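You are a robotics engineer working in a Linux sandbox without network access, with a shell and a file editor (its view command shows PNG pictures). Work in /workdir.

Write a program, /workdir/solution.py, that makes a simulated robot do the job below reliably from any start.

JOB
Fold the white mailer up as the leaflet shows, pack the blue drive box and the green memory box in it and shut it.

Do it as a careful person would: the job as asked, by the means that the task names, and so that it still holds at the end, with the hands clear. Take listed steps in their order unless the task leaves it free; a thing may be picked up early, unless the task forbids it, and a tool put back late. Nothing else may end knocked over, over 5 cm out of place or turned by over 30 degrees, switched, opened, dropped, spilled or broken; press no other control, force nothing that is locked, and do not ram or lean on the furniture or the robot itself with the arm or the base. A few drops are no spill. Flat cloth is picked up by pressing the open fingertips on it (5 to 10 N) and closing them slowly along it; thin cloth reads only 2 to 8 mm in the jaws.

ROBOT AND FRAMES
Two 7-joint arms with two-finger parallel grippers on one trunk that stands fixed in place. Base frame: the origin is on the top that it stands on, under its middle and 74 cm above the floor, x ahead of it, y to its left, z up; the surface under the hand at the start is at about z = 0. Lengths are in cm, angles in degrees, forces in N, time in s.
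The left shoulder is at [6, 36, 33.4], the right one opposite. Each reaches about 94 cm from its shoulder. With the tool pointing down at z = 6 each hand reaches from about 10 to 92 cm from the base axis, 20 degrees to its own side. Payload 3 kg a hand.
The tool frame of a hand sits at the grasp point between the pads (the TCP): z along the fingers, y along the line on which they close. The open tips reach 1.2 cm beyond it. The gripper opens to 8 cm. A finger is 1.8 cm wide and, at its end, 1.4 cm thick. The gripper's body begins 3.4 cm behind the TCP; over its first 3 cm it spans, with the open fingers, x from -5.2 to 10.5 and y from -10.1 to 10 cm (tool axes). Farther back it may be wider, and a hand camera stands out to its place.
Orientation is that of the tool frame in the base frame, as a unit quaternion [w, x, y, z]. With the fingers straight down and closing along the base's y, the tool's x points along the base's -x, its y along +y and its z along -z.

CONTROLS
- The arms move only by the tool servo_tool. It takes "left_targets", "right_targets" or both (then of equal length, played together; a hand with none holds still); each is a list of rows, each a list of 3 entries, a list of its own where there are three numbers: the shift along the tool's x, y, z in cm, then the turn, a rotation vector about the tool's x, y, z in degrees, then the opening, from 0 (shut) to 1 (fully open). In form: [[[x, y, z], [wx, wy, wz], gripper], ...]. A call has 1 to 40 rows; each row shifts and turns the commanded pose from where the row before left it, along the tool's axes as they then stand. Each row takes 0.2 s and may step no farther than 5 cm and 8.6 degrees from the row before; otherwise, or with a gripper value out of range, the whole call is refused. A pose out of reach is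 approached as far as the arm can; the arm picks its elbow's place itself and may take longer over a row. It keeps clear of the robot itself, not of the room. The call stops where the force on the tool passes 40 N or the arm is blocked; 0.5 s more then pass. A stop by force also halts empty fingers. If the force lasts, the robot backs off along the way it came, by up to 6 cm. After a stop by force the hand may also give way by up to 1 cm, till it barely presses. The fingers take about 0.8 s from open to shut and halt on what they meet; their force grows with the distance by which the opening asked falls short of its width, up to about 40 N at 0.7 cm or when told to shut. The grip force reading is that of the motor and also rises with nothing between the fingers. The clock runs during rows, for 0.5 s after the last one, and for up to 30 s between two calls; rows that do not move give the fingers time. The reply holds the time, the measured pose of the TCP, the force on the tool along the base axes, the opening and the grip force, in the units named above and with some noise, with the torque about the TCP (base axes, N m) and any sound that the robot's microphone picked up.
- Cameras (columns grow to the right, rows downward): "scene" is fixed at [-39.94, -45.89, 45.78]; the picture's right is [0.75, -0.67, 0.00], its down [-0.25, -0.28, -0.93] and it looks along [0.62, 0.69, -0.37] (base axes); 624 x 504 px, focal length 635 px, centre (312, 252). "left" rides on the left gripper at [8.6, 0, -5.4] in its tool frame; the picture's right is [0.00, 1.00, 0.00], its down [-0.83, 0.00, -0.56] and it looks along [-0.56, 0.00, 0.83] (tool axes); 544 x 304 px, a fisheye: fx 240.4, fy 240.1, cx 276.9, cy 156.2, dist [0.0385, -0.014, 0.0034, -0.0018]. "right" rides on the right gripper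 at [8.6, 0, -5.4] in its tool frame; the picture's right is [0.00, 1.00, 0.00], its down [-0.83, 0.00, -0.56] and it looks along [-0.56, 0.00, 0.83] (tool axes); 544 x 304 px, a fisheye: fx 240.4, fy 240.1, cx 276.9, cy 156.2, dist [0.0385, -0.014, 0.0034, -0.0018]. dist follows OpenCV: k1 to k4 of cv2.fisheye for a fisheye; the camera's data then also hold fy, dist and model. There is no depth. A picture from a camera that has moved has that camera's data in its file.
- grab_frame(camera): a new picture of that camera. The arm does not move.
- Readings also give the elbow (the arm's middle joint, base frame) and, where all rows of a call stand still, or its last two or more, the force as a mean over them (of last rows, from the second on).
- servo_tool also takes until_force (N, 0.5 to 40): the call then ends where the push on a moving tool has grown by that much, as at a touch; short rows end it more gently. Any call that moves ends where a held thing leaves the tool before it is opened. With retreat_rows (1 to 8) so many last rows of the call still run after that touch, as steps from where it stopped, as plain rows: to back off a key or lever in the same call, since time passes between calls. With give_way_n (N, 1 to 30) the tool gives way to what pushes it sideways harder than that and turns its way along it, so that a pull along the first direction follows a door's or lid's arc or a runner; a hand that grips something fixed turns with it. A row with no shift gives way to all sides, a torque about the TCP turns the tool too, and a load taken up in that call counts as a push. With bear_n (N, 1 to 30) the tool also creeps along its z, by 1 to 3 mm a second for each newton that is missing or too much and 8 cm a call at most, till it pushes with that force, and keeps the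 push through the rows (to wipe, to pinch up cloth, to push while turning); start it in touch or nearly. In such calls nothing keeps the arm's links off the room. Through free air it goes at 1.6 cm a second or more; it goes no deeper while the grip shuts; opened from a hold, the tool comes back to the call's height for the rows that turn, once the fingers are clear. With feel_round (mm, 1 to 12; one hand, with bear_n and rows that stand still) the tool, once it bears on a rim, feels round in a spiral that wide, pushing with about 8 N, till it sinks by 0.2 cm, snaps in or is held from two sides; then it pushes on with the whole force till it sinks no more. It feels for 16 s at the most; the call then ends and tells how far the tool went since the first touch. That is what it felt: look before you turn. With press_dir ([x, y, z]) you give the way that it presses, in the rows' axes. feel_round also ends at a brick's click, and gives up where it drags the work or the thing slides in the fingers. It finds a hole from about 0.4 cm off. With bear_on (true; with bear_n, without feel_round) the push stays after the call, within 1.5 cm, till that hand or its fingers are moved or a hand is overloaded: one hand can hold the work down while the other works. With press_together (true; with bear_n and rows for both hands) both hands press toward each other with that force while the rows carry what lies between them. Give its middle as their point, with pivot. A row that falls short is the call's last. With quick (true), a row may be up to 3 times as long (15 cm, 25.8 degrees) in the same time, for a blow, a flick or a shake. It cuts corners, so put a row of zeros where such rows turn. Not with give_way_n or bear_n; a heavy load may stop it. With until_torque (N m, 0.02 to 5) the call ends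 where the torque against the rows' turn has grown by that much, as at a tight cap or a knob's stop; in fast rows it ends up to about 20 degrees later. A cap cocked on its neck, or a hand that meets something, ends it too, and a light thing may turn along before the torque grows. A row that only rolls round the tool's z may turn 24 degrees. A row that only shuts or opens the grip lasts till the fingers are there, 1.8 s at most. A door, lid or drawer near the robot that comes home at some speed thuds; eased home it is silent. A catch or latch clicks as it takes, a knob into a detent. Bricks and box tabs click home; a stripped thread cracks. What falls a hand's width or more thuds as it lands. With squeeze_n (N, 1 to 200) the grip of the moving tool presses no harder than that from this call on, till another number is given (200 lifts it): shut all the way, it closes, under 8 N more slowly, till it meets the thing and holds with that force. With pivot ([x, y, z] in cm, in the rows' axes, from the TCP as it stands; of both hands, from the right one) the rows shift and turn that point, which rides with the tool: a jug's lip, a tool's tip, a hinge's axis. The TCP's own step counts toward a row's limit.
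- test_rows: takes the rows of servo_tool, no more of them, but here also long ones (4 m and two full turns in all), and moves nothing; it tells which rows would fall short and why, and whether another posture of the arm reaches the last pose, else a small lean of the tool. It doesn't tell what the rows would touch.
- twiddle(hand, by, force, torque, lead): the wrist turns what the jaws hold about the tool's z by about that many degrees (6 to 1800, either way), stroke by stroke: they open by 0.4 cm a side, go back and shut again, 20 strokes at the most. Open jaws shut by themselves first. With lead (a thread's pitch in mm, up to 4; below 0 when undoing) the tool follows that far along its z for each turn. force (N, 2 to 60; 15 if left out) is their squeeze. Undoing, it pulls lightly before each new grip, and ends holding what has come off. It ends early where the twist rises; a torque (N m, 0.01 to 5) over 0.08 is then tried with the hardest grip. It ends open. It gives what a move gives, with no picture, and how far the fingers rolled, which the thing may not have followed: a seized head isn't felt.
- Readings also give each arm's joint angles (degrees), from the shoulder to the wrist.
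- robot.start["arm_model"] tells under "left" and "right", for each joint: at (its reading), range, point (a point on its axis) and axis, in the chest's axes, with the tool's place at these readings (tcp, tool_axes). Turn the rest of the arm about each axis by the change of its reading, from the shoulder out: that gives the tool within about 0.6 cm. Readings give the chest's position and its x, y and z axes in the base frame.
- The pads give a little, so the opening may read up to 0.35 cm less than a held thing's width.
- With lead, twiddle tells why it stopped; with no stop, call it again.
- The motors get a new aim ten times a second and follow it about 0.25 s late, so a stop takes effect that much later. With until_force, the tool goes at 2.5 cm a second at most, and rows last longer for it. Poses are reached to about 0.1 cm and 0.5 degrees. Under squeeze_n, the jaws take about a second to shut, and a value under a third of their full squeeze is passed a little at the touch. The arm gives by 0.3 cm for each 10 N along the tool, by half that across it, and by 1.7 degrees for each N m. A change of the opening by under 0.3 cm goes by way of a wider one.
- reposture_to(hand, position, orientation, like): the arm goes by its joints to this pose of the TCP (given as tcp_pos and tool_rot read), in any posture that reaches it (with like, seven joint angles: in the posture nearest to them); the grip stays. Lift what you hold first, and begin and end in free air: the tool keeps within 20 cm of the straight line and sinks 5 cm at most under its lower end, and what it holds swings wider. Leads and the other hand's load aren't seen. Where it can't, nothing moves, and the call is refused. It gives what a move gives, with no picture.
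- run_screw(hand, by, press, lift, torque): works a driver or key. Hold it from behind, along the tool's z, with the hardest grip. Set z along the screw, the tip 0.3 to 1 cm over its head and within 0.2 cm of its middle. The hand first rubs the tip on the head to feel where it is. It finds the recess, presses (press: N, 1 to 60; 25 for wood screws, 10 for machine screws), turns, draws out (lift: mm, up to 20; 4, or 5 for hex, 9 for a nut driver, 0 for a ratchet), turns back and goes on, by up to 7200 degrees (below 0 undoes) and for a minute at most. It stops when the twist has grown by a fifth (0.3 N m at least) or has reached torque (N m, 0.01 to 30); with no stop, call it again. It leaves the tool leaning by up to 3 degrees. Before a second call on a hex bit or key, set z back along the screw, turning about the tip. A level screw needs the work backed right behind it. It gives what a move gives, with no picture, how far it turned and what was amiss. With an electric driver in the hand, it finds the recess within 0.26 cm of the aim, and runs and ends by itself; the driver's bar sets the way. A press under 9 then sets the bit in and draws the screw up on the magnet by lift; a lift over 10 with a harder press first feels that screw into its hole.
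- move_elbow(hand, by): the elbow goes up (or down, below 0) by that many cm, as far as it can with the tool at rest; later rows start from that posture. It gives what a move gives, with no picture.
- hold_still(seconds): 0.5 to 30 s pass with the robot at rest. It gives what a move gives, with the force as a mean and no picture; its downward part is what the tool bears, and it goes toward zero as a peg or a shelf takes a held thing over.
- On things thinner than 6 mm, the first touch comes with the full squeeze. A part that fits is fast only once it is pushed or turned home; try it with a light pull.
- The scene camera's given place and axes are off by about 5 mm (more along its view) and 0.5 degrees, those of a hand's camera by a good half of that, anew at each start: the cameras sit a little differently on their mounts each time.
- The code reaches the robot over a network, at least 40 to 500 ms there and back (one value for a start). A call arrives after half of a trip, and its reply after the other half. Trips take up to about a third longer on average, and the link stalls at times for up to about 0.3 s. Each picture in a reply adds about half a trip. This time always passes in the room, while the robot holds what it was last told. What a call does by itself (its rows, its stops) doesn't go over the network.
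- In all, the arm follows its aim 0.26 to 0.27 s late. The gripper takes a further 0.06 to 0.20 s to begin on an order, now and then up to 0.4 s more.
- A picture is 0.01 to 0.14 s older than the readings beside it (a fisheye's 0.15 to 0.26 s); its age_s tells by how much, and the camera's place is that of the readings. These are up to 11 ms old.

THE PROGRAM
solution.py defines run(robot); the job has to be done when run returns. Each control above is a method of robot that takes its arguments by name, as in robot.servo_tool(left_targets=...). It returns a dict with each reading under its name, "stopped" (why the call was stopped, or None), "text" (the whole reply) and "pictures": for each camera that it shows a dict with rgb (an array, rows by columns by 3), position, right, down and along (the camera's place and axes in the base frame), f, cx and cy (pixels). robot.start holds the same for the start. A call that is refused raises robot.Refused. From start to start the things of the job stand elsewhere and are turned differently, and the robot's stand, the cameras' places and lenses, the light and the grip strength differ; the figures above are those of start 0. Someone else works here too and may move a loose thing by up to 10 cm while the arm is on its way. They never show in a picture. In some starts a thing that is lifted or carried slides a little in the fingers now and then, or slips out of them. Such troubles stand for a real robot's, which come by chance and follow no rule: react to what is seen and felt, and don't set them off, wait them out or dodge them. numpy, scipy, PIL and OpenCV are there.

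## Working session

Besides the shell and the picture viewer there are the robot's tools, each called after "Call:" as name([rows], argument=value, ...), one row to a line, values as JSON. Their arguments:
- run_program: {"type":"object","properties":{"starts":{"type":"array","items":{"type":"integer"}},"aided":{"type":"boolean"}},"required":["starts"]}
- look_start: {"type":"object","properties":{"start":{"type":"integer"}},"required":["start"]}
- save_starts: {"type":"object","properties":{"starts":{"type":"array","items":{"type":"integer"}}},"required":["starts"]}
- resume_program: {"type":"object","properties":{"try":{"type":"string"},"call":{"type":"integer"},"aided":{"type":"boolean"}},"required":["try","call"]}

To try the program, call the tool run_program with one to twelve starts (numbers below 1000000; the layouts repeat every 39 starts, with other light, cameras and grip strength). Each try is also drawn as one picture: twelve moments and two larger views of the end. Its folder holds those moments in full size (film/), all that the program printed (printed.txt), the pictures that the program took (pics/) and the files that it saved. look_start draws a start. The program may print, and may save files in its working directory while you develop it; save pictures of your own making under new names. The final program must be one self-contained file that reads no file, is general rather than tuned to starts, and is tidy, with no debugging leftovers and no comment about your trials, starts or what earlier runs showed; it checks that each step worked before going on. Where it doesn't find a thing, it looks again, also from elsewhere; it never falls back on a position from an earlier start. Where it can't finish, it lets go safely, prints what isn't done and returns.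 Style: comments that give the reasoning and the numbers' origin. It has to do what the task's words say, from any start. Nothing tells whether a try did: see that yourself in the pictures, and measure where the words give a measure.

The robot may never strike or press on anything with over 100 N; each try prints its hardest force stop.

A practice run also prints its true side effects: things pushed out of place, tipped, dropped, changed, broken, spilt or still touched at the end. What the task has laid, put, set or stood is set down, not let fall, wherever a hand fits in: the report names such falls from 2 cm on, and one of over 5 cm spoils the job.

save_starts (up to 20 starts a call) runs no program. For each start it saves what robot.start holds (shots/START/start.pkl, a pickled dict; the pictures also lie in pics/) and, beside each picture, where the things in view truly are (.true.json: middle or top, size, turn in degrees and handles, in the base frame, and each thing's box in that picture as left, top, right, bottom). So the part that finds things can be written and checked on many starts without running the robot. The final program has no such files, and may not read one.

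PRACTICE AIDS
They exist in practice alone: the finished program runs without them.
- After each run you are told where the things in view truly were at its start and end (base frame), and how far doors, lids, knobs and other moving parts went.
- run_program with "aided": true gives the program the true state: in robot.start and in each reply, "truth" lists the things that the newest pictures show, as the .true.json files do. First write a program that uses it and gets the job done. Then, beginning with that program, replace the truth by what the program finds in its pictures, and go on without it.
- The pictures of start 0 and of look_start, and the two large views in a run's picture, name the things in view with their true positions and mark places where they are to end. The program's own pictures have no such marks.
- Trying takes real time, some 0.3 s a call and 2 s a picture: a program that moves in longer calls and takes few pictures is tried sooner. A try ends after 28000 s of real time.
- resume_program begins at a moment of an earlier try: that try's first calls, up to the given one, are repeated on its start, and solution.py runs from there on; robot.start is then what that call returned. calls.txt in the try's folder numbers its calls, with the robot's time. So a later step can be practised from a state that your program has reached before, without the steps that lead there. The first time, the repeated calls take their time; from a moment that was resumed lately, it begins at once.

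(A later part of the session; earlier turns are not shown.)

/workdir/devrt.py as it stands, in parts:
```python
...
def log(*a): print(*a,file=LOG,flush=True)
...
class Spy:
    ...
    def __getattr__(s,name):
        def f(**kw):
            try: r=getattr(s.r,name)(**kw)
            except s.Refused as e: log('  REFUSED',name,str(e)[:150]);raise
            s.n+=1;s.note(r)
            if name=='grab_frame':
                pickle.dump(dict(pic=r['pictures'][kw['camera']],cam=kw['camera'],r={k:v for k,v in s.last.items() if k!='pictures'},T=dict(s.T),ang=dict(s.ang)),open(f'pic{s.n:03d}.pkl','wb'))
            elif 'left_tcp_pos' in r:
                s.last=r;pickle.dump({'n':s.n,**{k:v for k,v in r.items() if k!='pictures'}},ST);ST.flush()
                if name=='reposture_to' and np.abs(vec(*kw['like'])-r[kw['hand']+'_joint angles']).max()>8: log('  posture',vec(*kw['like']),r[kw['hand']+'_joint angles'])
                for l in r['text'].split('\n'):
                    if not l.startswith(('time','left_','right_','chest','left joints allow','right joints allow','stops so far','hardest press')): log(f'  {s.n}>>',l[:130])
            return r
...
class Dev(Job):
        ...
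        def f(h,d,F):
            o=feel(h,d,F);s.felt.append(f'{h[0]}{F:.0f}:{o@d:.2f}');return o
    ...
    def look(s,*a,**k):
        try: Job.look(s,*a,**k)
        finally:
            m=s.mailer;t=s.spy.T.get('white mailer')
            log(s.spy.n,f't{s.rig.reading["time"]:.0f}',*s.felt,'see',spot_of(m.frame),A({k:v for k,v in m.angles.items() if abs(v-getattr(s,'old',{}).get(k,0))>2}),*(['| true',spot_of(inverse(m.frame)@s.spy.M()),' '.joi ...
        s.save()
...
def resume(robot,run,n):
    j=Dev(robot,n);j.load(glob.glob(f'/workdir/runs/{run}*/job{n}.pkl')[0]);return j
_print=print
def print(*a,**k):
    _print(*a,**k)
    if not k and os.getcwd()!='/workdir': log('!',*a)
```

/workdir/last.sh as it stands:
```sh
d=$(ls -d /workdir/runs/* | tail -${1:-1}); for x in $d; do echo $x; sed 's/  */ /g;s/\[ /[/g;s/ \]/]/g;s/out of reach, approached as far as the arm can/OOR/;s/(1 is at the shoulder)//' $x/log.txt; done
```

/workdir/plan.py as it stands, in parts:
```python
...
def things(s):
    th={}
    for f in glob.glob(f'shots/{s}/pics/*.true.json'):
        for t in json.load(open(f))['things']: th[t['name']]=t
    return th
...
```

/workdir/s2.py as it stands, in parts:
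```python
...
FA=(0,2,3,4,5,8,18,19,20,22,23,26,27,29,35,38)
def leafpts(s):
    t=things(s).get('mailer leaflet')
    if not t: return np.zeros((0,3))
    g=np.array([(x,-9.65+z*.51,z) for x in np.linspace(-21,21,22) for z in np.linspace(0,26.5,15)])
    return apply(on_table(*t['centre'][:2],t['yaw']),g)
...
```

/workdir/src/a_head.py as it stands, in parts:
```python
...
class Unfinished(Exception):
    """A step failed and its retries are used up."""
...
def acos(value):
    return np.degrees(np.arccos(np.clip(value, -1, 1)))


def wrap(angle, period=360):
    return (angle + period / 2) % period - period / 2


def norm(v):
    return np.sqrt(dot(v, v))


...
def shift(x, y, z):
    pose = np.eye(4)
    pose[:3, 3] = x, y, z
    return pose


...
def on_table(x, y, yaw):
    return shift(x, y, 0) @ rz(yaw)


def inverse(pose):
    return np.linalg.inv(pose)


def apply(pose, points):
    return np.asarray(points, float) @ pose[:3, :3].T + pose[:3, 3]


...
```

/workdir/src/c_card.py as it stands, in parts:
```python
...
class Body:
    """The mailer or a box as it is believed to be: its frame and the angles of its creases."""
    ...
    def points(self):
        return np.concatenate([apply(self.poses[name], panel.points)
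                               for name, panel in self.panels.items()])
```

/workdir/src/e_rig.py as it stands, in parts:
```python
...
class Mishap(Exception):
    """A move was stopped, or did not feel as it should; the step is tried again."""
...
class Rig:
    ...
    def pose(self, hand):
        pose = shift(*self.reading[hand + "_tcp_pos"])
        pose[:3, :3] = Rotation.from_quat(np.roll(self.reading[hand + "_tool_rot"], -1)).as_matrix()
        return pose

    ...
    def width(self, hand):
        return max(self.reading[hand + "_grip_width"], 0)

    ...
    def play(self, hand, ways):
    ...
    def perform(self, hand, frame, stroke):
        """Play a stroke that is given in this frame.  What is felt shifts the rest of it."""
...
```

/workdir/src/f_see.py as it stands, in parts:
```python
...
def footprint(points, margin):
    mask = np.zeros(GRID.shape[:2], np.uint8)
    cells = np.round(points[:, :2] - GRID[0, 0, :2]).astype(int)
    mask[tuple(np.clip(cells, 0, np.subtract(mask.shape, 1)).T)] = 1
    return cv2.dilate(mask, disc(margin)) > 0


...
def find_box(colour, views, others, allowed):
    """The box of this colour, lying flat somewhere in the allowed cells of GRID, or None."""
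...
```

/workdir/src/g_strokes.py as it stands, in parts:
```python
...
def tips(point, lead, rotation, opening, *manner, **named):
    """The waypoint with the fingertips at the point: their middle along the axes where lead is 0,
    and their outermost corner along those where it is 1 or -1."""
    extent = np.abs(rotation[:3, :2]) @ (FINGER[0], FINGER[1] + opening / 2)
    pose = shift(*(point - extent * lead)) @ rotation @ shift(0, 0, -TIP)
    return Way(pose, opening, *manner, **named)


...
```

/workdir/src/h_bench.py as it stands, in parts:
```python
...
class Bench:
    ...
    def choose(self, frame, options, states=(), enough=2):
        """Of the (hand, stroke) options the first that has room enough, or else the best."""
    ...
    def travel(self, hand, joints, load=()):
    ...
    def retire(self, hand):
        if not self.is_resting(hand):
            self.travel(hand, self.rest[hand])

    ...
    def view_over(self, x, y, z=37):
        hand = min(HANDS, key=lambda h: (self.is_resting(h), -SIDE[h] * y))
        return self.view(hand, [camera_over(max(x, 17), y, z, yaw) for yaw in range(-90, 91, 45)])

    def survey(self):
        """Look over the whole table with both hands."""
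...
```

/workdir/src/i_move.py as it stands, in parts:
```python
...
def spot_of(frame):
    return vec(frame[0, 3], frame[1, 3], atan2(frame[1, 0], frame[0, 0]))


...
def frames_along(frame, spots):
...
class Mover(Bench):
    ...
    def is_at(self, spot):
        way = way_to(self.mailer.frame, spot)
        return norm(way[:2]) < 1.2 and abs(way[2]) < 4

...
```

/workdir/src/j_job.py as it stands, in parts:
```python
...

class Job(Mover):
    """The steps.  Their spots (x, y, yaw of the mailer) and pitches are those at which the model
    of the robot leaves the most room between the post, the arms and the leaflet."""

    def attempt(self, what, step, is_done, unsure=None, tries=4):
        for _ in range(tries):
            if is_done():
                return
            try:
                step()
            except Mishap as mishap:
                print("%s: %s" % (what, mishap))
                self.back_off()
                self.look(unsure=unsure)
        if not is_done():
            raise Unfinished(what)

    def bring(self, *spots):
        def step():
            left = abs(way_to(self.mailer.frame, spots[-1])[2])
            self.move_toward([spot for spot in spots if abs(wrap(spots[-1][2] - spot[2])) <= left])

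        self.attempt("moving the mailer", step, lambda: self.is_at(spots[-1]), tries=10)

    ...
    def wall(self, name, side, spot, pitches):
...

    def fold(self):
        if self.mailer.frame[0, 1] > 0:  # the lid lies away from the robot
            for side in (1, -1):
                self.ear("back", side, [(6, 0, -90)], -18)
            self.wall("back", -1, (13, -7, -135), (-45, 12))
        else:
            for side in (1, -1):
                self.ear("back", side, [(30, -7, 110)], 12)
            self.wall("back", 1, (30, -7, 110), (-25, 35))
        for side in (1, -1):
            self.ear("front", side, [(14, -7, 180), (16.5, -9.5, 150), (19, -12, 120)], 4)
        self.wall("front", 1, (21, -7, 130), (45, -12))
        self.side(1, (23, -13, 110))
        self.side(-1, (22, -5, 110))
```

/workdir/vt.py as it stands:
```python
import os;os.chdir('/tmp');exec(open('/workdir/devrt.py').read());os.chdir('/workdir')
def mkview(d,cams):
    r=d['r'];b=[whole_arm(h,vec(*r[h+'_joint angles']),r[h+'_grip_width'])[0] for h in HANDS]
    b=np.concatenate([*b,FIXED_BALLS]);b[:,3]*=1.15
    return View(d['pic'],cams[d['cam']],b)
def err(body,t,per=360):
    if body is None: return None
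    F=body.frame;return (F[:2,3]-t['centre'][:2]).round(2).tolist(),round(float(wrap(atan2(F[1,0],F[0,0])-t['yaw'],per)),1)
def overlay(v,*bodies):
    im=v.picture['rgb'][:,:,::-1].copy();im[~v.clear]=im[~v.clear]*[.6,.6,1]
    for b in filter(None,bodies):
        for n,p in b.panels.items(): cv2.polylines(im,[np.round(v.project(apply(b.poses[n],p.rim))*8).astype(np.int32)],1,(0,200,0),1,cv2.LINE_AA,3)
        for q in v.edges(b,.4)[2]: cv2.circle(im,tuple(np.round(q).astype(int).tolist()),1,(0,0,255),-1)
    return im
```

```bash
cd /workdir; cat >> src/g_strokes.py <<'E'
def pick(rotation):
    """Take a box across its width; in the box's own frame."""
    return [tips((0, 0, z), (0, 0, -1), rotation, opening, stride) for z, opening, stride in (
        (8, 8, 2.5), (2.5, 8, 2.5), (0.5, 8, 0.5), (0.5, 0, 1), (0.5, 0, 1), (4, 0, 1))]


def put(grip, width, height, away=(0, 0, 1)):
    """Set down a box held by this grip, coming from `away`; in the frame where it is to lie."""
    def at(distance, opening, stride):
        return Way(shift(*vec(*away) * distance) @ grip, opening, stride)

    return [at(height, 0, 1), at(1.2, 0, 1), at(0.1, 0, 0.3),
            at(0.1, width + 1, 1), at(0.1, width + 1, 1), at(8, width + 1, 1.5), at(8, 8, 1)]


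E
python - <<'E'
s=open('/workdir/src/i_move.py').read().rstrip()+'''

    # ------------------------------------------------------------ the two boxes

    def spot_box(self, colour, views, radius):
        near = norm(GRID - self.boxes[colour].frame[:3, 3]) < radius
        others = [self.mailer] + [box for name, box in self.boxes.items() if name != colour]
        box = find_box(colour, views, others, self.free & near)
        self.boxes[colour] = box or self.boxes[colour]
        return box is not None

    def search_box(self, colour):
        x, y, _ = self.boxes[colour].frame[:3, 3]
        if not (self.spot_box(colour, [self.view_over(x, y)], 16)
                or self.spot_box(colour, self.survey(), 100)):
            raise Unfinished("finding the %s box" % colour)

    def pick_choices(self, colour, tilts):
        """A box close under a shoulder is out of that arm's reach unless the hand is tilted."""
        frame = self.boxes[colour].frame
        for tilt, hand, half_turn in product(tilts, sorted(HANDS, key=lambda h: -SIDE[h] * frame[1, 3]),
                                             (0, 180)):
            choice = self.choose(frame, [(hand, pick(rz(half_turn) @ ry(180 + tilt)))])
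            if choice[0] > 1:
                yield choice

    def transfer(self, colour, taking, target, putting):
        """Carry out a choice for taking the box and one for putting it down."""
        _, hand, stroke, joints = taking
        self.retire(OTHER[hand])
        self.rig.play(hand, [self.rig.aim[hand]._replace(opening=8)])
        self.travel(hand, joints)
        planned = self.boxes[colour].frame
        if not self.spot_box(colour, [self.snap(hand)], 6):
            raise Mishap("the box is no longer where it was")
        x, y, yaw = spot_of(inverse(planned) @ self.boxes[colour].frame)
        if np.hypot(x, y) > 2 or abs(wrap(yaw, 180)) > 10:
            raise Mishap("the box has been moved")
        self.rig.perform(hand, planned @ on_table(x, y, wrap(yaw, 180)), stroke)
        box = self.boxes.pop(colour)  # while it is held it is no obstacle
        try:
            self.check_grip(hand, colour)
            centres = apply(inverse(stroke[3].pose), [(along, 0, 0.8) for along in (-3.5, 0, 3.5)])
            self.travel(hand, putting[3], np.insert(centres, 3, 2.6, 1))
            self.check_grip(hand, colour)
            box = box.at(target)
            self.rig.perform(hand, target, putting[2])
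        finally:
            self.boxes[colour] = box

    def check_grip(self, hand, colour):
        if abs(self.rig.width(hand) + 0.2 - BOX_SIZE[colour][1]) > 0.6:
            raise Mishap("the box is not in the jaws")

    def waiting_places(self, colour, hand, zone):
        """Frames on free table well away from the zone, where this hand can grip upright."""
        def distance_from(cells):
            return cv2.distanceTransform(np.uint8(~cells), cv2.DIST_L2, 5)

        others = [box.points() for name, box in self.boxes.items() if name != colour]
        taken = ~self.free | footprint(np.concatenate(others), 3) | footprint(FIXED_BALLS, 9)
        reach = norm((GRID - SHOULDER * MIRROR[hand])[..., :2])
        score = np.minimum(distance_from(zone), 8) - norm(GRID - self.boxes[colour].frame[:3, 3]) / 50
        score[(distance_from(taken) < 6.5) | (reach < 29) | (reach > 74) | (GRID[..., 0] < 8)] = 0
        while score.max() > 4:
            x, y, _ = best = GRID.reshape(-1, 3)[score.argmax()]
            score[norm(GRID - best) < 7] = 0
            yield from (on_table(x, y, yaw) for yaw in range(0, 360, 45))

    def set_aside(self, colour, zone):
        for taking in self.pick_choices(colour, (0, 15, -15, 30, -30, 42, -42)):
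            hand, stroke = taking[1], put(taking[2][3].pose, BOX_SIZE[colour][1], 3.5)
            for target in self.waiting_places(colour, hand, zone):
                putting = self.choose(target, [(hand, stroke)])
                if putting[0] > 1.5:
                    self.transfer(colour, taking, target, putting)
                    if not self.spot_box(colour, [self.snap(hand)], 6):
                        raise Mishap("the box is not where it was put")
                    return
        raise Unfinished("finding a place for the %s box" % colour)


'''
open('/workdir/src/i_move.py','w').write(s)
s=open('/workdir/src/j_job.py').read()
a=s.index("    def fold(self):")
s=s[:a]+'''    def clear_zone(self, spots):
        """Take the boxes out of the way of the blank as it goes through these spots."""
        frames = [self.mailer.frame] + frames_along(self.mailer.frame, spots)
        zone = footprint(np.concatenate([self.mailer.at(frame).points() for frame in frames]), 2)
        for colour in BOXES:
            self.attempt("setting the %s box aside" % colour, lambda: self.set_aside(colour, zone),
                         lambda: not np.any(zone & footprint(self.boxes[colour].points(), 0)),
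                         lambda: self.search_box(colour))

    def fold(self):
        if self.mailer.frame[0, 1] > 0:  # the lid lies away from the robot
            ear_spot, ear_pitch = (6, 0, -90), -18
            wall_spot, wall_side, wall_pitches = (13, -7, -135), -1, (-45, 12)
            round_about = [(14, -7, 180), (16.5, -9.5, 150), FRONT_EAR_SPOT]
        else:
            ear_spot, ear_pitch = (30, -7, 110), 12
            wall_spot, wall_side, wall_pitches = ear_spot, 1, (-25, 35)
            round_about = [FRONT_EAR_SPOT]
        self.clear_zone([ear_spot, wall_spot, *round_about, FRONT_WALL_SPOT, *SIDE_SPOT.values()])
        for side in (1, -1):
            self.ear("back", side, [ear_spot], ear_pitch)
        self.wall("back", wall_side, wall_spot, wall_pitches)
        for side in (1, -1):
            self.ear("front", side, round_about, 4)
        self.wall("front", 1, FRONT_WALL_SPOT, (45, -12))
        for side in (1, -1):
            self.side(side, SIDE_SPOT[side])


'''
s=s.replace("class Job(Mover):","FRONT_EAR_SPOT, FRONT_WALL_SPOT = (19, -12, 120), (21, -7, 130)\nSIDE_SPOT = {1: (23, -13, 110), -1: (22, -5, 110)}\n\n\nclass Job(Mover):")
s=s.replace("is_done, unsure=None, tries=4","is_done, look, tries=4").replace("                self.look(unsure=unsure)\n","                look()\n")
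s=s.replace("self.is_at(spots[-1]), tries=10","self.is_at(spots[-1]), self.look, tries=10")
for v in('70','36','75'): s=s.replace("> %s, unsure)"%v,"> %s,\n                     lambda: self.look(unsure=unsure))"%v)
open('/workdir/src/j_job.py','w').write(s)
E
cat > t.py <<'E'
from s2 import *
class J(Job):
    def transfer(s,c,ta,target,pu): s.o.append((c[0],ta[1][0],int(acos(-ta[2][0].pose[2,2])+.5),round(ta[0],1),spot_of(target).astype(int)));s.boxes[c]=s.boxes[c].at(target)
    def snap(s,h): pass
    def spot_box(s,*a): return True
    def ear(s,*a): raise StopIteration
def mk(s,cls=J):
    T=things(s);j=cls(None);j.o=[];fr=lambda t:on_table(*t['centre'][:2],t['yaw'])
    j.mailer=Body(BLANK,fr(T['white mailer']));j.boxes={c:Body(BOXES[c],fr(T[n]) if n in T else on_table(30,60,0)) for c,n in(('blue','blue drive box'),('green','green memory box'))}
    x,y=GRID[...,0],GRID[...,1];j.table=(abs(y-j.mailer.frame[1,3])<58)&((x>-7) if s in FA else (x<max(35,j.mailer.frame[0,3]+14)))
    L=leafpts(s) if s in FA else BACK;j.free=j.table&~footprint(L,2);j.fixed=cKDTree(L);return j
if __name__=='__main__':
  for s in range(39):
    j=mk(s);t=time.time()
    try: j.fold()
    except (StopIteration,Unfinished) as e: print(s,*[' '.join(map(str,o)) for o in j.o],e,'%.0fs'%(time.time()-t),end=' | ' if s%2==0 else '\n')
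E
python t.py | sed 's/  */ /g'
```

```text
0 g r 0 1.8 [ 47 -15 45] 0s | 1 b l 0 1.3 [35 30 45] g r 15 3.0 [ 22 36 135] 0s
2 g r 0 1.9 [ 47 -12 0] 0s | 3 b l 0 1.7 [32 21 45] 0s
4 b l 0 1.7 [32 21 45] g r 15 1.2 [ 34 -44 0] 0s | 5 0s
6 finding a place for the blue box 0s | 7 b r 0 2.0 [ 32 -49 0] 0s
8 b l 0 1.5 [ 32 21 -45] 0s | 9 b r 0 1.3 [ 33 -47 0] 0s
10 b r 0 1.9 [ 29 -54 0] 0s | 11 b l 0 1.3 [32 49 0] g r 15 1.5 [ 21 30 -45] 0s
12 b r 30 2.7 [ 28 -55 0] g r 15 1.8 [19 26 90] 0s | 13 finding a place for the blue box 0s
14 g l 0 1.8 [33 23 0] 0s | 15 b r 0 1.8 [ 29 -54 0] 0s
16 finding a place for the blue box 0s | 17 g r 15 2.1 [19 26 90] 0s
18 b l 0 2.5 [35 18 0] 0s | 19 g r 0 2.6 [ 45 -33 0] 0s
20 b r 0 2.2 [ 20 28 135] 0s | 21 b r 0 1.2 [ 33 -47 0] 0s
22 g l 15 2.3 [ 47 -16 0] 0s | 23 g l 0 1.5 [ 47 -15 0] 0s
24 b r 30 2.6 [30 26 0] 0s | 25 b r 42 1.5 [28 27 45] 0s
26 b r 0 1.6 [ 20 28 135] g r 15 1.1 [ 34 -44 0] 0s | 27 b r 0 2.6 [ 20 28 135] 0s
28 finding a place for the blue box 0s | 29 b r 0 3.0 [ 20 28 135] 0s
30 0s | 31 b r 30 2.6 [ 34 -44 0] g r 15 2.5 [ 21 30 135] 0s
32 finding a place for the blue box 0s | 33 b l 0 2.9 [15 64 0] 0s
34 b l 0 3.0 [41 55 0] 0s | 35 b l 0 1.9 [33 19 0] 0s
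36 b r 15 2.2 [ 31 -51 0] g r 0 1.9 [26 25 0] 0s | 37 b l 0 1.3 [29 54 0] 0s
38 g l 0 1.7 [ 47 -15 45] 0s | 
```

```bash
cd /workdir; python - <<'E'
s=open('/workdir/src/i_move.py').read()
a=s.index('        """Frames on free table well away');b=s.index("        while score.max() > 4:")
s=s[:a]+'''        """Frames on free table within this hand's reach and away from the zone, the best first."""
        def distance_from(cells):
            return cv2.distanceTransform(np.uint8(~cells), cv2.DIST_L2, 5)

        others = [box.points() for name, box in self.boxes.items() if name != colour]
        taken = ~self.free | footprint(np.concatenate(others), 4) | footprint(FIXED_BALLS, 10)
        reach = norm((GRID - SHOULDER * MIRROR[hand])[..., :2])
        score = np.minimum(distance_from(zone), 8) + np.minimum(distance_from(taken) - 8, 0) / 2
        score -= norm(GRID - self.boxes[colour].frame[:3, 3]) / 50 + (reach < 29) + (reach > 72)
        score[(distance_from(taken) < 5) | (reach < 22) | (reach > 78) | (GRID[..., 0] < 5)] = 0
'''+s[b:].replace("score.max() > 4","score.max() > 2.5")
open('/workdir/src/i_move.py','w').write(s)
E
python t.py | sed 's/  */ /g;s/ 0s//g' | tr '|' '\n' | grep -E '^ ?(6|13|16|28|32|25|22|33) |find'
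```

```text
6 b r 0 1.0 [ 27 -44 0] 
 13 b l 0 1.6 [ 5 58 0]
16 finding a place for the blue box 
22 g l 15 2.3 [ 48 -18 0] 
 25 b r 42 1.5 [27 27 45]
28 finding a place for the blue box 
32 finding a place for the blue box 
 33 b l 0 2.9 [14 65 0]
```

Call:
run_program(starts=[10,8,2,17], aided=true)

```text
start 10: the program crashed; ended at 32 s after 23 calls; force stops 0; side effects: drive box is still touched; picture: runs/071_start10/film.png
truly, at the start (base frame, cm): white mailer middle [21.1, -2.2, 0.2], turned 90.0 degrees; blue drive box middle [30.6, -29.8, 0.8], turned -65.0 degrees; white mailer inside top [20.7, -2.2, 0.3], turned 90.0 degrees; green memory box middle [29.6, 29.7, 0.8], turned 146.0 degrees
truly, at the end (base frame, cm): white mailer middle [21.1, -2.2, 0.2], turned 90.0 degrees; blue drive box middle [25.2, 16.6, 38.3], turned -41.0 degrees; white mailer inside top [20.7, -2.2, 0.3], turned 90.0 degrees; green memory box middle [29.6, 29.7, 0.8], turned 146.0 degrees; white mailer right inner wall middle [21.1, 16.1, 0.2], turned to 0.0 degrees (shut 90.0, open 0.0); white mailer right wall top middle [21.1, 12.9, 0.2], turned to 0.0 degrees (shut 90.0, open 0.0); white mailer right outer wall middle [21.1, 9.6, 0.2], turned to -0.0 degrees (shut 90.0, open 0.0); white mailer right front ear middle [29.3, 8.7, 0.2], turned to -0.0 degrees (shut 90.0, open 0.0); white mailer right back ear middle [12.8, 8.7, 0.2], turned to 0.0 degrees (shut 90.0, open 0.0); white mailer front wall middle [29.4, -2.2, 0.2], turned to 0.0 degrees (shut 90.0, open 0.0); white mailer back wall middle [12.7, -2.2, 0.2], turned to -0.0 degrees (shut 90.0, open 0.0); white mailer right lid wing middle [4.5, 7.7, 0.2], turned to 0.0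 degrees (shut 90.0, open 0.0)
truly, parts that move: white mailer left inner wall turns from 90 (shut) to 0 (open) degrees: 0 at the start, 0 to 0 on the way, 0 at the end; white mailer right inner wall turns from 90 (shut) to 0 (open) degrees: 0 at the start, 0 to 0 on the way, 0 at the end; white mailer right wall top turns from 90 (shut) to 0 (open) degrees: 0 at the start, 0 to 0 on the way, 0 at the end; white mailer right outer wall turns from 90 (shut) to 0 (open) degrees: -0 at the start, -0 to -0 on the way, -0 at the end; white mailer right back ear turns from 90 (shut) to 0 (open) degrees: 0 at the start, 0 to 0 on the way, 0 at the end; white mailer right front ear turns from 90 (shut) to 0 (open) degrees: -0 at the start, -0 to -0 on the way, -0 at the end; white mailer right lid wing turns from 90 (shut) to 0 (open) degrees: 0 at the start, 0 to 0 on the way, 0 at the end; white mailer back wall turns from 90 (shut) to 0 (open) degrees: -0 at the start, -0 to -0 on the way, -0 at the end
ozen runpy>", line 88, in _run_code
  File "solution.py", line 3, in run
    j=Dev(robot);j.get_acquainted();log(spot_of(j.mailer.frame));j.fold()
                                                                 ~~~~~~^^
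  File "/workdir/src/j_job.py", line 100, in fold
    self.clear_zone([ear_spot, wall_spot, *round_about, FRONT_WALL_SPOT, *SIDE_SPOT.values()])
    ~~~~~~~~~~~~~~~^^^^^^^^^^^^^^^^^^^^^^^^^^^^^^^^^^^^^^^^^^^^^^^^^^^^^^^^^^^^^^^^^^^^^^^^^^^
  File "/workdir/src/j_job.py", line 87, in clear_zone
    self.attempt("setting the %s box aside" % colour, lambda: self.set_aside(colour, zone),
    ~~~~~~~~~~~~^^^^^^^^^^^^^^^^^^^^^^^^^^^^^^^^^^^^^^^^^^^^^^^^^^^^^^^^^^^^^^^^^^^^^^^^^^^
                 lambda: not np.any(zone & footprint(self.boxes[colour].points(), 0)),
                 ^^^^^^^^^^^^^^^^^^^^^^^^^^^^^^^^^^^^^^^^^^^^^^^^^^^^^^^^^^^^^^^^^^^^^
                 lambda: self.search_box(colour))
                 ^^^^^^^^^^^^^^^^^^^^^^^^^^^^^^^^
  File "/workdir/src/j_job.py", line 20, in attempt
    look()
    ~~~~^^
  File "/workdir/src/j_job.py", line 89, in <lambda>
    lambda: self.search_box(colour))
            ~~~~~~~~~~~~~~~^^^^^^^^
  File "/workdir/src/i_move.py", line 110, in search_box
    if not (self.spot_box(colour, [self.view_over(x, y)], 16)
                                   ~~~~~~~~~~~~~~^^^^^^
  File "/workdir/src/h_bench.py", line 141, in view_over
    return self.view(hand, [camera_over(max(x, 17), y, z, yaw) for yaw in range(-90, 91, 45)])
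           ~~~~~~~~~^^^^^^^^^^^^^^^^^^^^^^^^^^^^^^^^^^^^^^^^^^^^^^^^^^^^^^^^^^^^^^^^^^^^^^^^^^
  File "/workdir/src/h_bench.py", line 136, in view
    self.travel(hand, max(choices, key=lambda choice: choice[0])[1])
    ~~~~~~~~~~~^^^^^^^^^^^^^^^^^^^^^^^^^^^^^^^^^^^^^^^^^^^^^^^^^^^^^
  File "/workdir/src/h_bench.py", line 86, in travel
    self.rig.reposture(hand, corner)
    ~~~~~~~~~~~~~~~~~~^^^^^^^^^^^^^^
  File "/workdir/src/e_rig.py", line 111, in reposture
    self.call("reposture_to", hand=hand, position=pose[:3, 3].tolist(),
    ~~~~~~~~~^^^^^^^^^^^^^^^^^^^^^^^^^^^^^^^^^^^^^^^^^^^^^^^^^^^^^^^^^^
              orientation=turned.tolist(), like=joints.tolist())
              ^^^^^^^^^^^^^^^^^^^^^^^^^^^^^^^^^^^^^^^^^^^^^^^^^^
  File "/workdir/src/e_rig.py", line 45, in call
    raise Mishap(str(refusal)) from None
<run_path>.Mishap: it found no way there; nothing moved

start 8: the program crashed; ended at 222 s after 118 calls; force stops 0; side effects: none; picture: runs/071_start8/film.png
truly, at the start (base frame, cm): white mailer middle [8.9, -17.5, 0.2], turned -74.0 degrees; blue drive box middle [20.0, 11.1, 0.8], turned -78.0 degrees; white mailer inside top [9.3, -17.3, 0.3], turned -74.0 degrees; green memory box middle [34.5, -42.1, 0.8], turned -82.0 degrees; mailer leaflet middle [48.9, -5.1, 13.3], turned -70.0 degrees; mug middle [63.0, -65.0, 4.8], turned -50.0 degrees; insulating tape middle [66.0, -51.0, 1.0], turned -90.0 degrees; white mailer right lid wing middle [27.5, -22.4, 0.2], turned to 0.0 degrees (shut 90.0, open 0.0); white mailer right inner wall middle [13.8, -35.1, 0.2], turned to 0.0 degrees (shut 90.0, open 0.0); white mailer right back ear middle [19.7, -25.7, 0.2], turned to 0.0 degrees (shut 90.0, open 0.0); white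 mailer right wall top middle [13.0, -32.0, 0.2], turned to 0.0 degrees (shut 90.0, open 0.0); white mailer tuck flap middle [32.3, -10.9, 0.2], turned to -0.0 degrees (shut 90.0, open 0.0); white mailer right outer wall middle [12.1, -28.8, 0.2], turned to -0.0 degrees (shut 90.0, open 0.0)
truly, at the end (base frame, cm): white mailer middle [6.5, -0.3, 0.2], turned -88.0 degrees; blue drive box middle [31.7, 21.3, 0.8], turned -44.0 degrees; white mailer inside top [6.9, -0.3, 0.3], turned -88.0 degrees; green memory box middle [34.5, -42.1, 0.8], turned -82.0 degrees; white mailer lid middle [23.0, 0.4, 0.2], turned to 0.0 degrees (shut 90.0, open 0.0); white mailer back wall middle [14.9, 0.0, 0.2], turned to -0.0 degrees (shut 90.0, open 0.0); white mailer left lid wing middle [22.7, 10.2, 0.2], turned to 0.1 degrees (shut 90.0, open 0.0); white mailer left back ear middle [14.3, 10.9, 0.2], turned to 0.1 degrees (shut 90.0, open 0.0); white mailer tuck flap middle [30.9, 0.7, 0.2], turned to 0.2 degrees (shut 90.0, open 0.0); white mailer right lid wing middle [23.5, -9.5, 0.2], turned to 0.2 degrees (shut 90.0, open 0.0); white mailer right back ear middle [15.2, -10.8, 0.2], turned to 0.1 degrees (shut 90.0, open 0.0); white mailer left outer wall middle [6.0, 11.5, 0.2], turned to -0.0 degrees (shut 90.0, open 0.0); white mailer left wall top middle [5.9, 14.8, 0.2], turned to 0.0 degrees (shut 90.0, open 0.0); white mailer right outer wall middle [7.0, -12.1, 0.2], turned to -0.0 degrees (shut 90.0, open 0.0); white mailer left inner wall middle [5.7, 18.0, 0.2], turned to 0.0 degrees (shut 90.0, open 0.0); white mailer front wall middle [-1.8, -0.7, 0.2], turned to 0.0 degrees (shut 90.0, open 0.0)
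truly, parts that move: white mailer right lid wing turns from 90 (shut) to 0 (open) degrees: 0 at the start, 0 to 0.2 on the way, 0.2 at the end; white mailer right inner wall turns from 90 (shut) to 0 (open) degrees: 0 at the start, 0 to 0 on the way, 0 at the end; white mailer right back ear turns from 90 (shut) to 0 (open) degrees: 0 at the start, 0 to 0.1 on the way, 0.1 at the end; white mailer right wall top turns from 90 (shut) to 0 (open) degrees: 0 at the start, 0 to 0 on the way, 0 at the end; white mailer tuck flap turns from 90 (shut) to 0 (open) degrees: -0 at the start, -0 to 0.2 on the way, 0.2 at the end; white mailer right outer wall turns from 90 (shut) to 0 (open) degrees: -0 at the start, -0 to -0 on the way, -0 at the end; white mailer left lid wing turns from 90 (shut) to 0 (open) degrees: 0 at the start, 0 to 0.1 on the way, 0.1 at the end; white mailer left back ear turns from 90 (shut) to 0 (open) degrees: 0 at the start, 0 to 0.1 on the way, 0.1 at the end
setting the blue box aside: it found no way there; nothing moved
setting the blue box aside: it found no way there; nothing moved
folding a back ear: it found no way there; nothing moved
folding a back ear: it found no way there; nothing moved
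folding a back ear: it found no way there; nothing moved
folding a back ear: it found no way there; nothing moved
Traceback (most recent call last):
  File "solution.py", line 3, in run
    j=Dev(robot);j.get_acquainted();log(spot_of(j.mailer.frame));j.fold()
                                                                 ~~~~~~^^
  File "/workdir/src/j_job.py", line 102, in fold
    self.ear("back", side, [ear_spot], ear_pitch)
    ~~~~~~~~^^^^^^^^^^^^^^^^^^^^^^^^^^^^^^^^^^^^^
  File "/workdir/src/j_job.py", line 46, in ear
    self.attempt("folding a %s ear" % wall, step, lambda: self.mailer.angles[name] > 70,
    ~~~~~~~~~~~~^^^^^^^^^^^^^^^^^^^^^^^^^^^^^^^^^^^^^^^^^^^^^^^^^^^^^^^^^^^^^^^^^^^^^^^^
  File "/workdir/src/j_job.py", line 22, in attempt
    raise Unfinished(what)
<run_path>.Unfinished: folding a back ear

start 2: the program crashed; ended at 82 s after 58 calls; force stops 0; side effects: none; picture: runs/071_start2/film.png
truly, at the start (base frame, cm): white mailer middle [8.0, 16.6, 0.2], turned -52.0 degrees; blue drive box middle [24.2, 47.7, 0.8], turned 112.0 degrees; white mailer inside top [8.3, 16.8, 0.3], turned -52.0 degrees; green memory box middle [16.5, -11.6, 0.8], turned 101.0 degrees; mailer leaflet middle [45.6, 26.5, 13.3], turned -76.0 degrees; insulating tape middle [61.0, -16.0, 1.0], turned -90.0 degrees; white mailer right lid wing middle [27.2, 19.0, 0.2], turned to 0.0 degrees (shut 90.0, open 0.0); mug middle [58.0, -30.0, 4.8], turned -50.0 degrees
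truly, at the end (base frame, cm): white mailer middle [8.0, 16.6, 0.2], turned -52.0 degrees; blue drive box middle [24.2, 47.7, 0.8], turned 112.0 degrees; white mailer inside top [8.3, 16.8, 0.3], turned -52.0 degrees; green memory box middle [45.1, -3.1, 0.8], turned -135.0 degrees; white mailer right back ear middle [21.2, 13.0, 0.2], turned to 0.0 degrees (shut 90.0, open 0.0); white mailer right lid wing middle [27.2, 19.0, 0.2], turned to 0.0 degrees (shut 90.0, open 0.0); white mailer back wall middle [14.6, 21.7, 0.2], turned to -0.0 degrees (shut 90.0, open 0.0); white mailer lid middle [21.1, 26.7, 0.2], turned to -0.0 degrees (shut 90.0, open 0.0); white mailer right outer wall middle [15.2, 7.3, 0.2], turned to -0.0 degrees (shut 90.0, open 0.0); white mailer right wall top middle [17.3, 4.7, 0.2], turned to 0.0 degrees (shut 90.0, open 0.0); white mailer right inner wall middle [19.2, 2.1, 0.2], turned to 0.0 degrees (shut 90.0, open 0.0); white mailer tuck flap middle [27.3, 31.5, 0.2], turned to -0.0 degrees (shut 90.0, open 0.0); mailer leaflet middle [45.6, 26.5, 13.3], turned -76.0 degrees; white mailer left lid wing middle [15.1, 34.5, 0.2], turned to 0.0 degrees (shut 90.0, open 0.0); white mailer left back ear middle [7.8, 30.2, 0.2], turned to 0.0 degrees (shut 90.0, open 0.0); white mailer right front ear middle [8.2, 3.0, 0.2], turned to -0.0 degrees (shut 90.0, open 0.0)
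truly, parts that move: white mailer right lid wing turns from 90 (shut) to 0 (open) degrees: 0 at the start, 0 to 0 on the way, 0 at the end; white mailer tuck flap turns from 90 (shut) to 0 (open) degrees: -0 at the start, -0 to -0 on the way, -0 at the end; white mailer left lid wing turns from 90 (shut) to 0 (open) degrees: 0 at the start, 0 to 0 on the way, 0 at the end; white mailer lid turns from 90 (shut) to 0 (open) degrees: -0 at the start, -0 to -0 on the way, -0 at the end; white mailer right back ear turns from 90 (shut) to 0 (open) degrees: 0 at the start, 0 to 0 on the way, 0 at the end; white mailer back wall turns from 90 (shut) to 0 (open) degrees: -0 at the start, -0 to -0 on the way, -0 at the end; white mailer right outer wall turns from 90 (shut) to 0 (open) degrees: -0 at the start, -0 to -0 on the way, -0 at the end; white mailer right wall top turns from 90 (shut) to 0 (open) degrees: 0 at the start, 0 to 0 on the way, 0 at the end
moving the mailer: it found no way there; nothing moved
moving the mailer: it found no way there; nothing moved
moving the mailer: it found no way there; nothing moved
moving the mailer: it found no way there; nothing moved
moving the mailer: it found no way there; nothing moved
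moving the mailer: it found no way there; nothing moved
moving the mailer: it found no way there; nothing moved
moving the mailer: it found no way there; nothing moved
moving the mailer: it found no way there; nothing moved
moving the mailer: it found no way there; nothing moved
Traceback (most recent call last):
  File "solution.py", line 3, in run
    j=Dev(robot);j.get_acquainted();log(spot_of(j.mailer.frame));j.fold()
                                                                 ~~~~~~^^
  File "/workdir/src/j_job.py", line 102, in fold
    self.ear("back", side, [ear_spot], ear_pitch)
    ~~~~~~~~^^^^^^^^^^^^^^^^^^^^^^^^^^^^^^^^^^^^^
  File "/workdir/src/j_job.py", line 46, in ear
    self.attempt("folding a %s ear" % wall, step, lambda: self.mailer.angles[name] > 70,
    ~~~~~~~~~~~~^^^^^^^^^^^^^^^^^^^^^^^^^^^^^^^^^^^^^^^^^^^^^^^^^^^^^^^^^^^^^^^^^^^^^^^^
  File "/workdir/src/j_job.py", line 16, in attempt
    step()
    ~~~~^^
  File "/workdir/src/j_job.py", line 39, in step
    self.bring(*spots)
    ~~~~~~~~~~^^^^^^^^
  File "/workdir/src/j_job.py", line 29, in bring
    self.attempt("moving the mailer", step, lambda: self.is_at(spots[-1]), self.look, tries=10)
    ~~~~~~~~~~~~^^^^^^^^^^^^^^^^^^^^^^^^^^^^^^^^^^^^^^^^^^^^^^^^^^^^^^^^^^^^^^^^^^^^^^^^^^^^^^^
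  File "/workdir/src/j_job.py", line 22, in attempt
    raise Unfinished(what)
<run_path>.Unfinished: moving the mailer

start 17: the program crashed; ended at 63 s after 44 calls; force stops 0; side effects: none; picture: runs/071_start17/film.png
truly, at the start (base frame, cm): white mailer middle [21.9, -21.2, 0.2], turned 51.0 degrees; blue drive box middle [22.5, -57.5, 0.8], turned -62.0 degrees; white mailer inside top [21.6, -21.0, 0.3], turned 51.0 degrees; green memory box middle [9.3, 19.6, 0.8], turned 156.0 degrees; white mailer right inner wall middle [33.4, -6.9, 0.2], turned to 0.0 degrees (shut 90.0, open 0.0); white mailer right wall top middle [31.4, -9.4, 0.2], turned to 0.0 degrees (shut 90.0, open 0.0); white mailer right front ear middle [35.1, -17.9, 0.2], turned to -0.0 degrees (shut 90.0, open 0.0); white mailer right outer wall middle [29.3, -12.0, 0.2], turned to -0.0 degrees (shut 90.0, open 0.0); white mailer right back ear middle [22.3, -7.6, 0.2], turned to 0.0 degrees (shut 90.0, open 0.0)
truly, at the end (base frame, cm): white mailer middle [21.9, -21.2, 0.2], turned 51.0 degrees; blue drive box middle [22.5, -57.5, 0.8], turned -62.0 degrees; white mailer inside top [21.6, -21.0, 0.3], turned 51.0 degrees; green memory box middle [9.3, 19.6, 0.8], turned 156.0 degrees; white mailer right lid wing middle [15.2, -3.1, 0.2], turned to 0.0 degrees (shut 90.0, open 0.0); white mailer right back ear middle [22.3, -7.6, 0.2], turned to 0.0 degrees (shut 90.0, open 0.0); white mailer left front ear middle [21.6, -34.8, 0.2], turned to -0.0 degrees (shut 90.0, open 0.0); white mailer right inner wall middle [33.4, -6.9, 0.2], turned to 0.0 degrees (shut 90.0, open 0.0); white mailer front wall middle [28.4, -26.4, 0.2], turned to 0.0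 degrees (shut 90.0, open 0.0); white mailer right wall top middle [31.4, -9.4, 0.2], turned to 0.0 degrees (shut 90.0, open 0.0); white mailer tuck flap middle [2.9, -6.0, 0.2], turned to -0.0 degrees (shut 90.0, open 0.0); white mailer left outer wall middle [14.6, -30.4, 0.2], turned to -0.0 degrees (shut 90.0, open 0.0); white mailer left wall top middle [12.5, -33.0, 0.2], turned to 0.0 degrees (shut 90.0, open 0.0); white mailer right outer wall middle [29.3, -12.0, 0.2], turned to -0.0 degrees (shut 90.0, open 0.0); white mailer left inner wall middle [10.5, -35.5, 0.2], turned to 0.0 degrees (shut 90.0, open 0.0); white mailer lid middle [9.0, -10.9, 0.2], turned to -0.0 degrees (shut 90.0, open 0.0)
truly, parts that move: white mailer right inner wall turns from 90 (shut) to 0 (open) degrees: 0 at the start, 0 to 0 on the way, 0 at the end; white mailer right wall top turns from 90 (shut) to 0 (open) degrees: 0 at the start, 0 to 0 on the way, 0 at the end; white mailer right front ear turns from 90 (shut) to 0 (open) degrees: -0 at the start, -0 to -0 on the way, -0 at the end; white mailer right outer wall turns from 90 (shut) to 0 (open) degrees: -0 at the start, -0 to -0 on the way, -0 at the end; white mailer right back ear turns from 90 (shut) to 0 (open) degrees: 0 at the start, 0 to 0 on the way, 0 at the end; white mailer left front ear turns from 90 (shut) to 0 (open) degrees: -0 at the start, -0 to -0 on the way, -0 at the end; white mailer front wall turns from 90 (shut) to 0 (open) degrees: 0 at the start, 0 to 0 on the way, 0 at the end; white mailer left outer wall turns from 90 (shut) to 0 (open) degrees: -0 at the start, -0 to -0 on the way, -0 at the end
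setting the green box aside: it found no way there; nothing moved
setting the green box aside: it found no way there; nothing moved
setting the green box aside: it found no way there; nothing moved
setting the green box aside: it found no way there; nothing moved
Traceback (most recent call last):
  File "solution.py", line 3, in run
    j=Dev(robot);j.get_acquainted();log(spot_of(j.mailer.frame));j.fold()
                                                                 ~~~~~~^^
  File "/workdir/src/j_job.py", line 100, in fold
    self.clear_zone([ear_spot, wall_spot, *round_about, FRONT_WALL_SPOT, *SIDE_SPOT.values()])
    ~~~~~~~~~~~~~~~^^^^^^^^^^^^^^^^^^^^^^^^^^^^^^^^^^^^^^^^^^^^^^^^^^^^^^^^^^^^^^^^^^^^^^^^^^^
  File "/workdir/src/j_job.py", line 87, in clear_zone
    self.attempt("setting the %s box aside" % colour, lambda: self.set_aside(colour, zone),
    ~~~~~~~~~~~~^^^^^^^^^^^^^^^^^^^^^^^^^^^^^^^^^^^^^^^^^^^^^^^^^^^^^^^^^^^^^^^^^^^^^^^^^^^
  File "/workdir/src/j_job.py", line 22, in attempt
    raise Unfinished(what)
<run_path>.Unfinished: setting the green box aside
```

```bash
cd /workdir; python - <<'E'
s=open('devrt.py').read()
a=s.index("_print=print")
s=s[:a]+'''def guard(f):
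    def run(robot):
        global print
        import traceback,builtins
        print=lambda *a,**k: builtins.print(*a,**k) if k else log('!',*a)
        try: f(robot)
        except Exception as e: log('CRASH',repr(e),[(x.name,x.lineno) for x in traceback.extract_tb(e.__traceback__)[-5:]])
    return run
'''
s=s.replace("log('  REFUSED',name,str(e)[:150]);raise","log('  REFUSED',str(e)[:60],*([kw['hand'],s.last[kw['hand']+'_joint angles'],np.round(kw['like']).tolist(),s.last[OTHER[kw['hand']]+'_joint angles']] if 'like' in kw else []));raise")
open('devrt.py','w').write(s)
E
sed 's/  */ /g' runs/071_start8/log.txt | grep -v REFUSED | cut -c1-200; tail -5 runs/071_start10/calls.txt | cut -c1-400; tail -3 runs/071_start17/calls.txt | cut -c1-400
```

```text
[ 8.9 -17.3 -74.3]
! setting the blue box aside: it found no way there; nothing moved
! setting the blue box aside: it found no way there; nothing moved
 posture [ 73. -1.8 -6.7 138.1 -40.7 70.9 -14.8] [82.8, -1.9, -16.5, 138.1, -41.0, 70.9, -14.6]
 posture [125.7 1.9 -48.1 123.4 -5.7 88.6 -11. ] [111.8, 1.6, -34.1, 123.4, -6.1, 88.6, -10.6]
65 t116 left 3.0 l10:0.17 see [ 7.9 -3.3 -54.7] | true [-0.2 0.1 -0.3] 
 posture [137.2 1.6 -59.7 124. -5.8 88.4 -11. ] [114.1, 0.9, -36.4, 124.1, -6.4, 88.5, -10.3]
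72 t130 left 3.0 l10:0.27 see [ 6.2 -0.5 -51.2] | true [-0.1 0.1 0.2] 
 posture [ 54.8 -2.8 -22.5 151.7 58. 25.6 -32.6] [44.9, -2.6, -12.7, 151.5, 58.5, 26.2, -32.9]
80 t158 right 2.5 r5:0.00 see [ 0.1 0.5 -80.4] | true [ 0.1 -0.1 -0.6] 
88 t179 left 1.7 l5:0.00 see [ 0.1 -0.6 -88.8] | true [-0. -0.1 -0.2] 
 posture [119.1 2.3 -41.5 122.9 -5.6 88.7 -11. ] [109.7, 2.1, -32.0, 122.8, -6.0, 88.8, -10.5]
95 t196 left 2.4 l10:0.23 see [ 6.5 -0.4 -87.8] | true [-0.1 -0. -0.2] 
! folding a back ear: it found no way there; nothing moved
106 t217 pair 1.7 see [ 6.5 -0.3 -87.5] | true [ 0. 0. -0.5] 
! folding a back ear: it found no way there; nothing moved
108 t219 pair 1.8 see [ 6.5 -0.3 -87.6] rbe4 | true [ 0. -0. -0.4] rbe0
! folding a back ear: it found no way there; nothing moved
110 t220 pair 1.8 see [ 6.5 -0.3 -87.6] | true [ 0. -0. -0.4] rbe0
! folding a back ear: it found no way there; nothing moved
112 t222 pair 1.8 see [ 6.5 -0.3 -87.6] | true [ 0. -0. -0.4] rbe0
17 22.4 s reposture_to
18 24.2 s reposture_to
19 24.4 s grab_frame
20 28.7 s servo_tool
21 31.6 s reposture_to
38 60.2 s servo_tool
39 63.0 s reposture_to
40 63.1 s grab_frame
```

```bash
cd /workdir; cat > solution.py <<'E'
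exec(open('/workdir/devrt.py').read())
@guard
def run(robot):
    j=resume(robot,'071_start8',95);rig=j.rig;rp=rig.reposture
    def sub(h,q,d=0):
        try: rp(h,q)
        except Mishap:
            if d>3: raise SystemError
            sub(h,(q+rig.joints(h))/2,d+1);log('ok',rig.joints(h));sub(h,q,d+1)
    rig.reposture=sub
    j.fold()
E
```

```text
(no output)
```

Call:
resume_program(try="071_start8", call=95, aided=true)

```text
start 8: the program ran to its end; ended at 206 s after 10 calls; force stops 0; side effects: none; picture: runs/072_start8/film.png
truly, at the start (base frame, cm): white mailer middle [8.9, -17.5, 0.2], turned -74.0 degrees; blue drive box middle [20.0, 11.1, 0.8], turned -78.0 degrees; white mailer inside top [9.3, -17.3, 0.3], turned -74.0 degrees; green memory box middle [34.5, -42.1, 0.8], turned -82.0 degrees; mailer leaflet middle [48.9, -5.1, 13.3], turned -70.0 degrees; mug middle [63.0, -65.0, 4.8], turned -50.0 degrees; insulating tape middle [66.0, -51.0, 1.0], turned -90.0 degrees; white mailer right lid wing middle [27.5, -22.4, 0.2], turned to 0.0 degrees (shut 90.0, open 0.0); white mailer right inner wall middle [13.8, -35.1, 0.2], turned to 0.0 degrees (shut 90.0, open 0.0); white mailer right back ear middle [19.7, -25.7, 0.2], turned to 0.0 degrees (shut 90.0, open 0.0); white mailer right wall top middle [13.0, -32.0, 0.2], turned to 0.0 degrees (shut 90.0, open 0.0); white mailer tuck flap middle [32.3, -10.9, 0.2], turned to -0.0 degrees (shut 90.0, open 0.0); white mailer right outer wall middle [12.1, -28.8, 0.2], turned to -0.0 degrees (shut 90.0, open 0.0)
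truly, at the end (base frame, cm): white mailer middle [6.5, 0.1, 0.2], turned -88.0 degrees; blue drive box middle [31.7, 21.2, 0.8], turned -45.0 degrees; white mailer inside top [6.9, 0.1, 0.3], turned -88.0 degrees; green memory box middle [34.5, -42.1, 0.8], turned -82.0 degrees; white mailer left back ear middle [14.4, 11.2, 0.2], turned to 0.1 degrees (shut 90.0, open 0.0); white mailer back wall middle [14.9, 0.3, 0.2], turned to -0.0 degrees (shut 90.0, open 0.0); white mailer left lid wing middle [22.8, 10.4, 0.2], turned to 0.1 degrees (shut 90.0, open 0.0); white mailer right lid wing middle [23.4, -9.3, 0.2], turned to 0.2 degrees (shut 90.0, open 0.0); white mailer right back ear middle [15.0, -10.5, 0.2], turned to 0.1 degrees (shut 90.0, open 0.0); white mailer left outer wall middle [6.2, 11.9, 0.2], turned to -0.0 degrees (shut 90.0, open 0.0); white mailer lid middle [23.0, 0.6, 0.2], turned to 0.0 degrees (shut 90.0, open 0.0); white mailer left wall top middle [6.1, 15.2, 0.2], turned to 0.0 degrees (shut 90.0, open 0.0); white mailer right inner wall middle [7.0, -18.2, 0.2], turned to 0.0 degrees (shut 90.0, open 0.0); white mailer right wall top middle [6.9, -15.0, 0.2], turned to 0.0 degrees (shut 90.0, open 0.0); white mailer left inner wall middle [6.0, 18.4, 0.2], turned to 0.0 degrees (shut 90.0, open 0.0); white mailer right outer wall middle [6.8, -11.7, 0.2], turned to 0.0 degrees (shut 90.0, open 0.0)
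truly, parts that move: white mailer right lid wing turns from 90 (shut) to 0 (open) degrees: 0 at the start, 0 to 0.2 on the way, 0.2 at the end; white mailer right inner wall turns from 90 (shut) to 0 (open) degrees: 0 at the start, 0 to 0 on the way, 0 at the end; white mailer right back ear turns from 90 (shut) to 0 (open) degrees: 0 at the start, 0 to 0.1 on the way, 0.1 at the end; white mailer right wall top turns from 90 (shut) to 0 (open) degrees: 0 at the start, 0 to 0 on the way, 0 at the end; white mailer tuck flap turns from 90 (shut) to 0 (open) degrees: -0 at the start, -0 to 0.3 on the way, 0.3 at the end; white mailer right outer wall turns from 90 (shut) to 0 (open) degrees: -0 at the start, -0 to -0 on the way, 0 at the end; white mailer left lid wing turns from 90 (shut) to 0 (open) degrees: 0 at the start, 0 to 0.1 on the way, 0.1 at the end; white mailer left back ear turns from 90 (shut) to 0 (open) degrees: 0 at the start, 0 to 0.1 on the way, 0.1 at the end
```

```bash
cd /workdir; ./last.sh | grep -v posture | cut -c1-260
```

```text
bash: ./last.sh: Permission denied
```

```bash
cd /workdir; chmod +x last.sh; bash last.sh | grep -v posture | cut -c1-260 | sed 's/it found no way there; nothing moved//'
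```

```text
/workdir/runs/072_start8
 REFUSED  right [-38.2, 30.4, 66.3, 150.0, -35.7, 74.0, 7.3] [-48.0, 49.0, 75.0, 170.0, -70.0, 46.0, 7.0] [-13.6, 23.6, 64.5, 169.0, -25.4, 7.5, -11.3]
ok [-42.2 37.3 70. 160.1 -51.2 58.6 5.7]
 REFUSED  right [-42.2, 37.3, 70.0, 160.1, -51.2, 58.6, 5.7] [-48.0, 49.0, 75.0, 170.0, -70.0, 46.0, 7.0] [-13.6, 23.6, 64.5, 169.0, -25.4, 7.5, -11.3]
 REFUSED  right [-42.2, 37.3, 70.0, 160.1, -51.2, 58.6, 5.7] [-45.0, 43.0, 72.0, 165.0, -61.0, 52.0, 6.0] [-13.6, 23.6, 64.5, 169.0, -25.4, 7.5, -11.3]
ok [-44.2 40.5 71.4 162.6 -56.2 55.8 6.1]
 REFUSED  right [-44.2, 40.5, 71.4, 162.6, -56.2, 55.8, 6.1] [-45.0, 43.0, 72.0, 165.0, -61.0, 52.0, 6.0] [-13.6, 23.6, 64.5, 169.0, -25.4, 7.5, -11.3]
 REFUSED  right [-44.2, 40.5, 71.4, 162.6, -56.2, 55.8, 6.1] [-45.0, 42.0, 72.0, 164.0, -59.0, 54.0, 6.0] [-13.6, 23.6, 64.5, 169.0, -25.4, 7.5, -11.3]
CRASH SystemError() [('sub', 9), ('sub', 9), ('sub', 9), ('sub', 9), ('sub', 8)]
```

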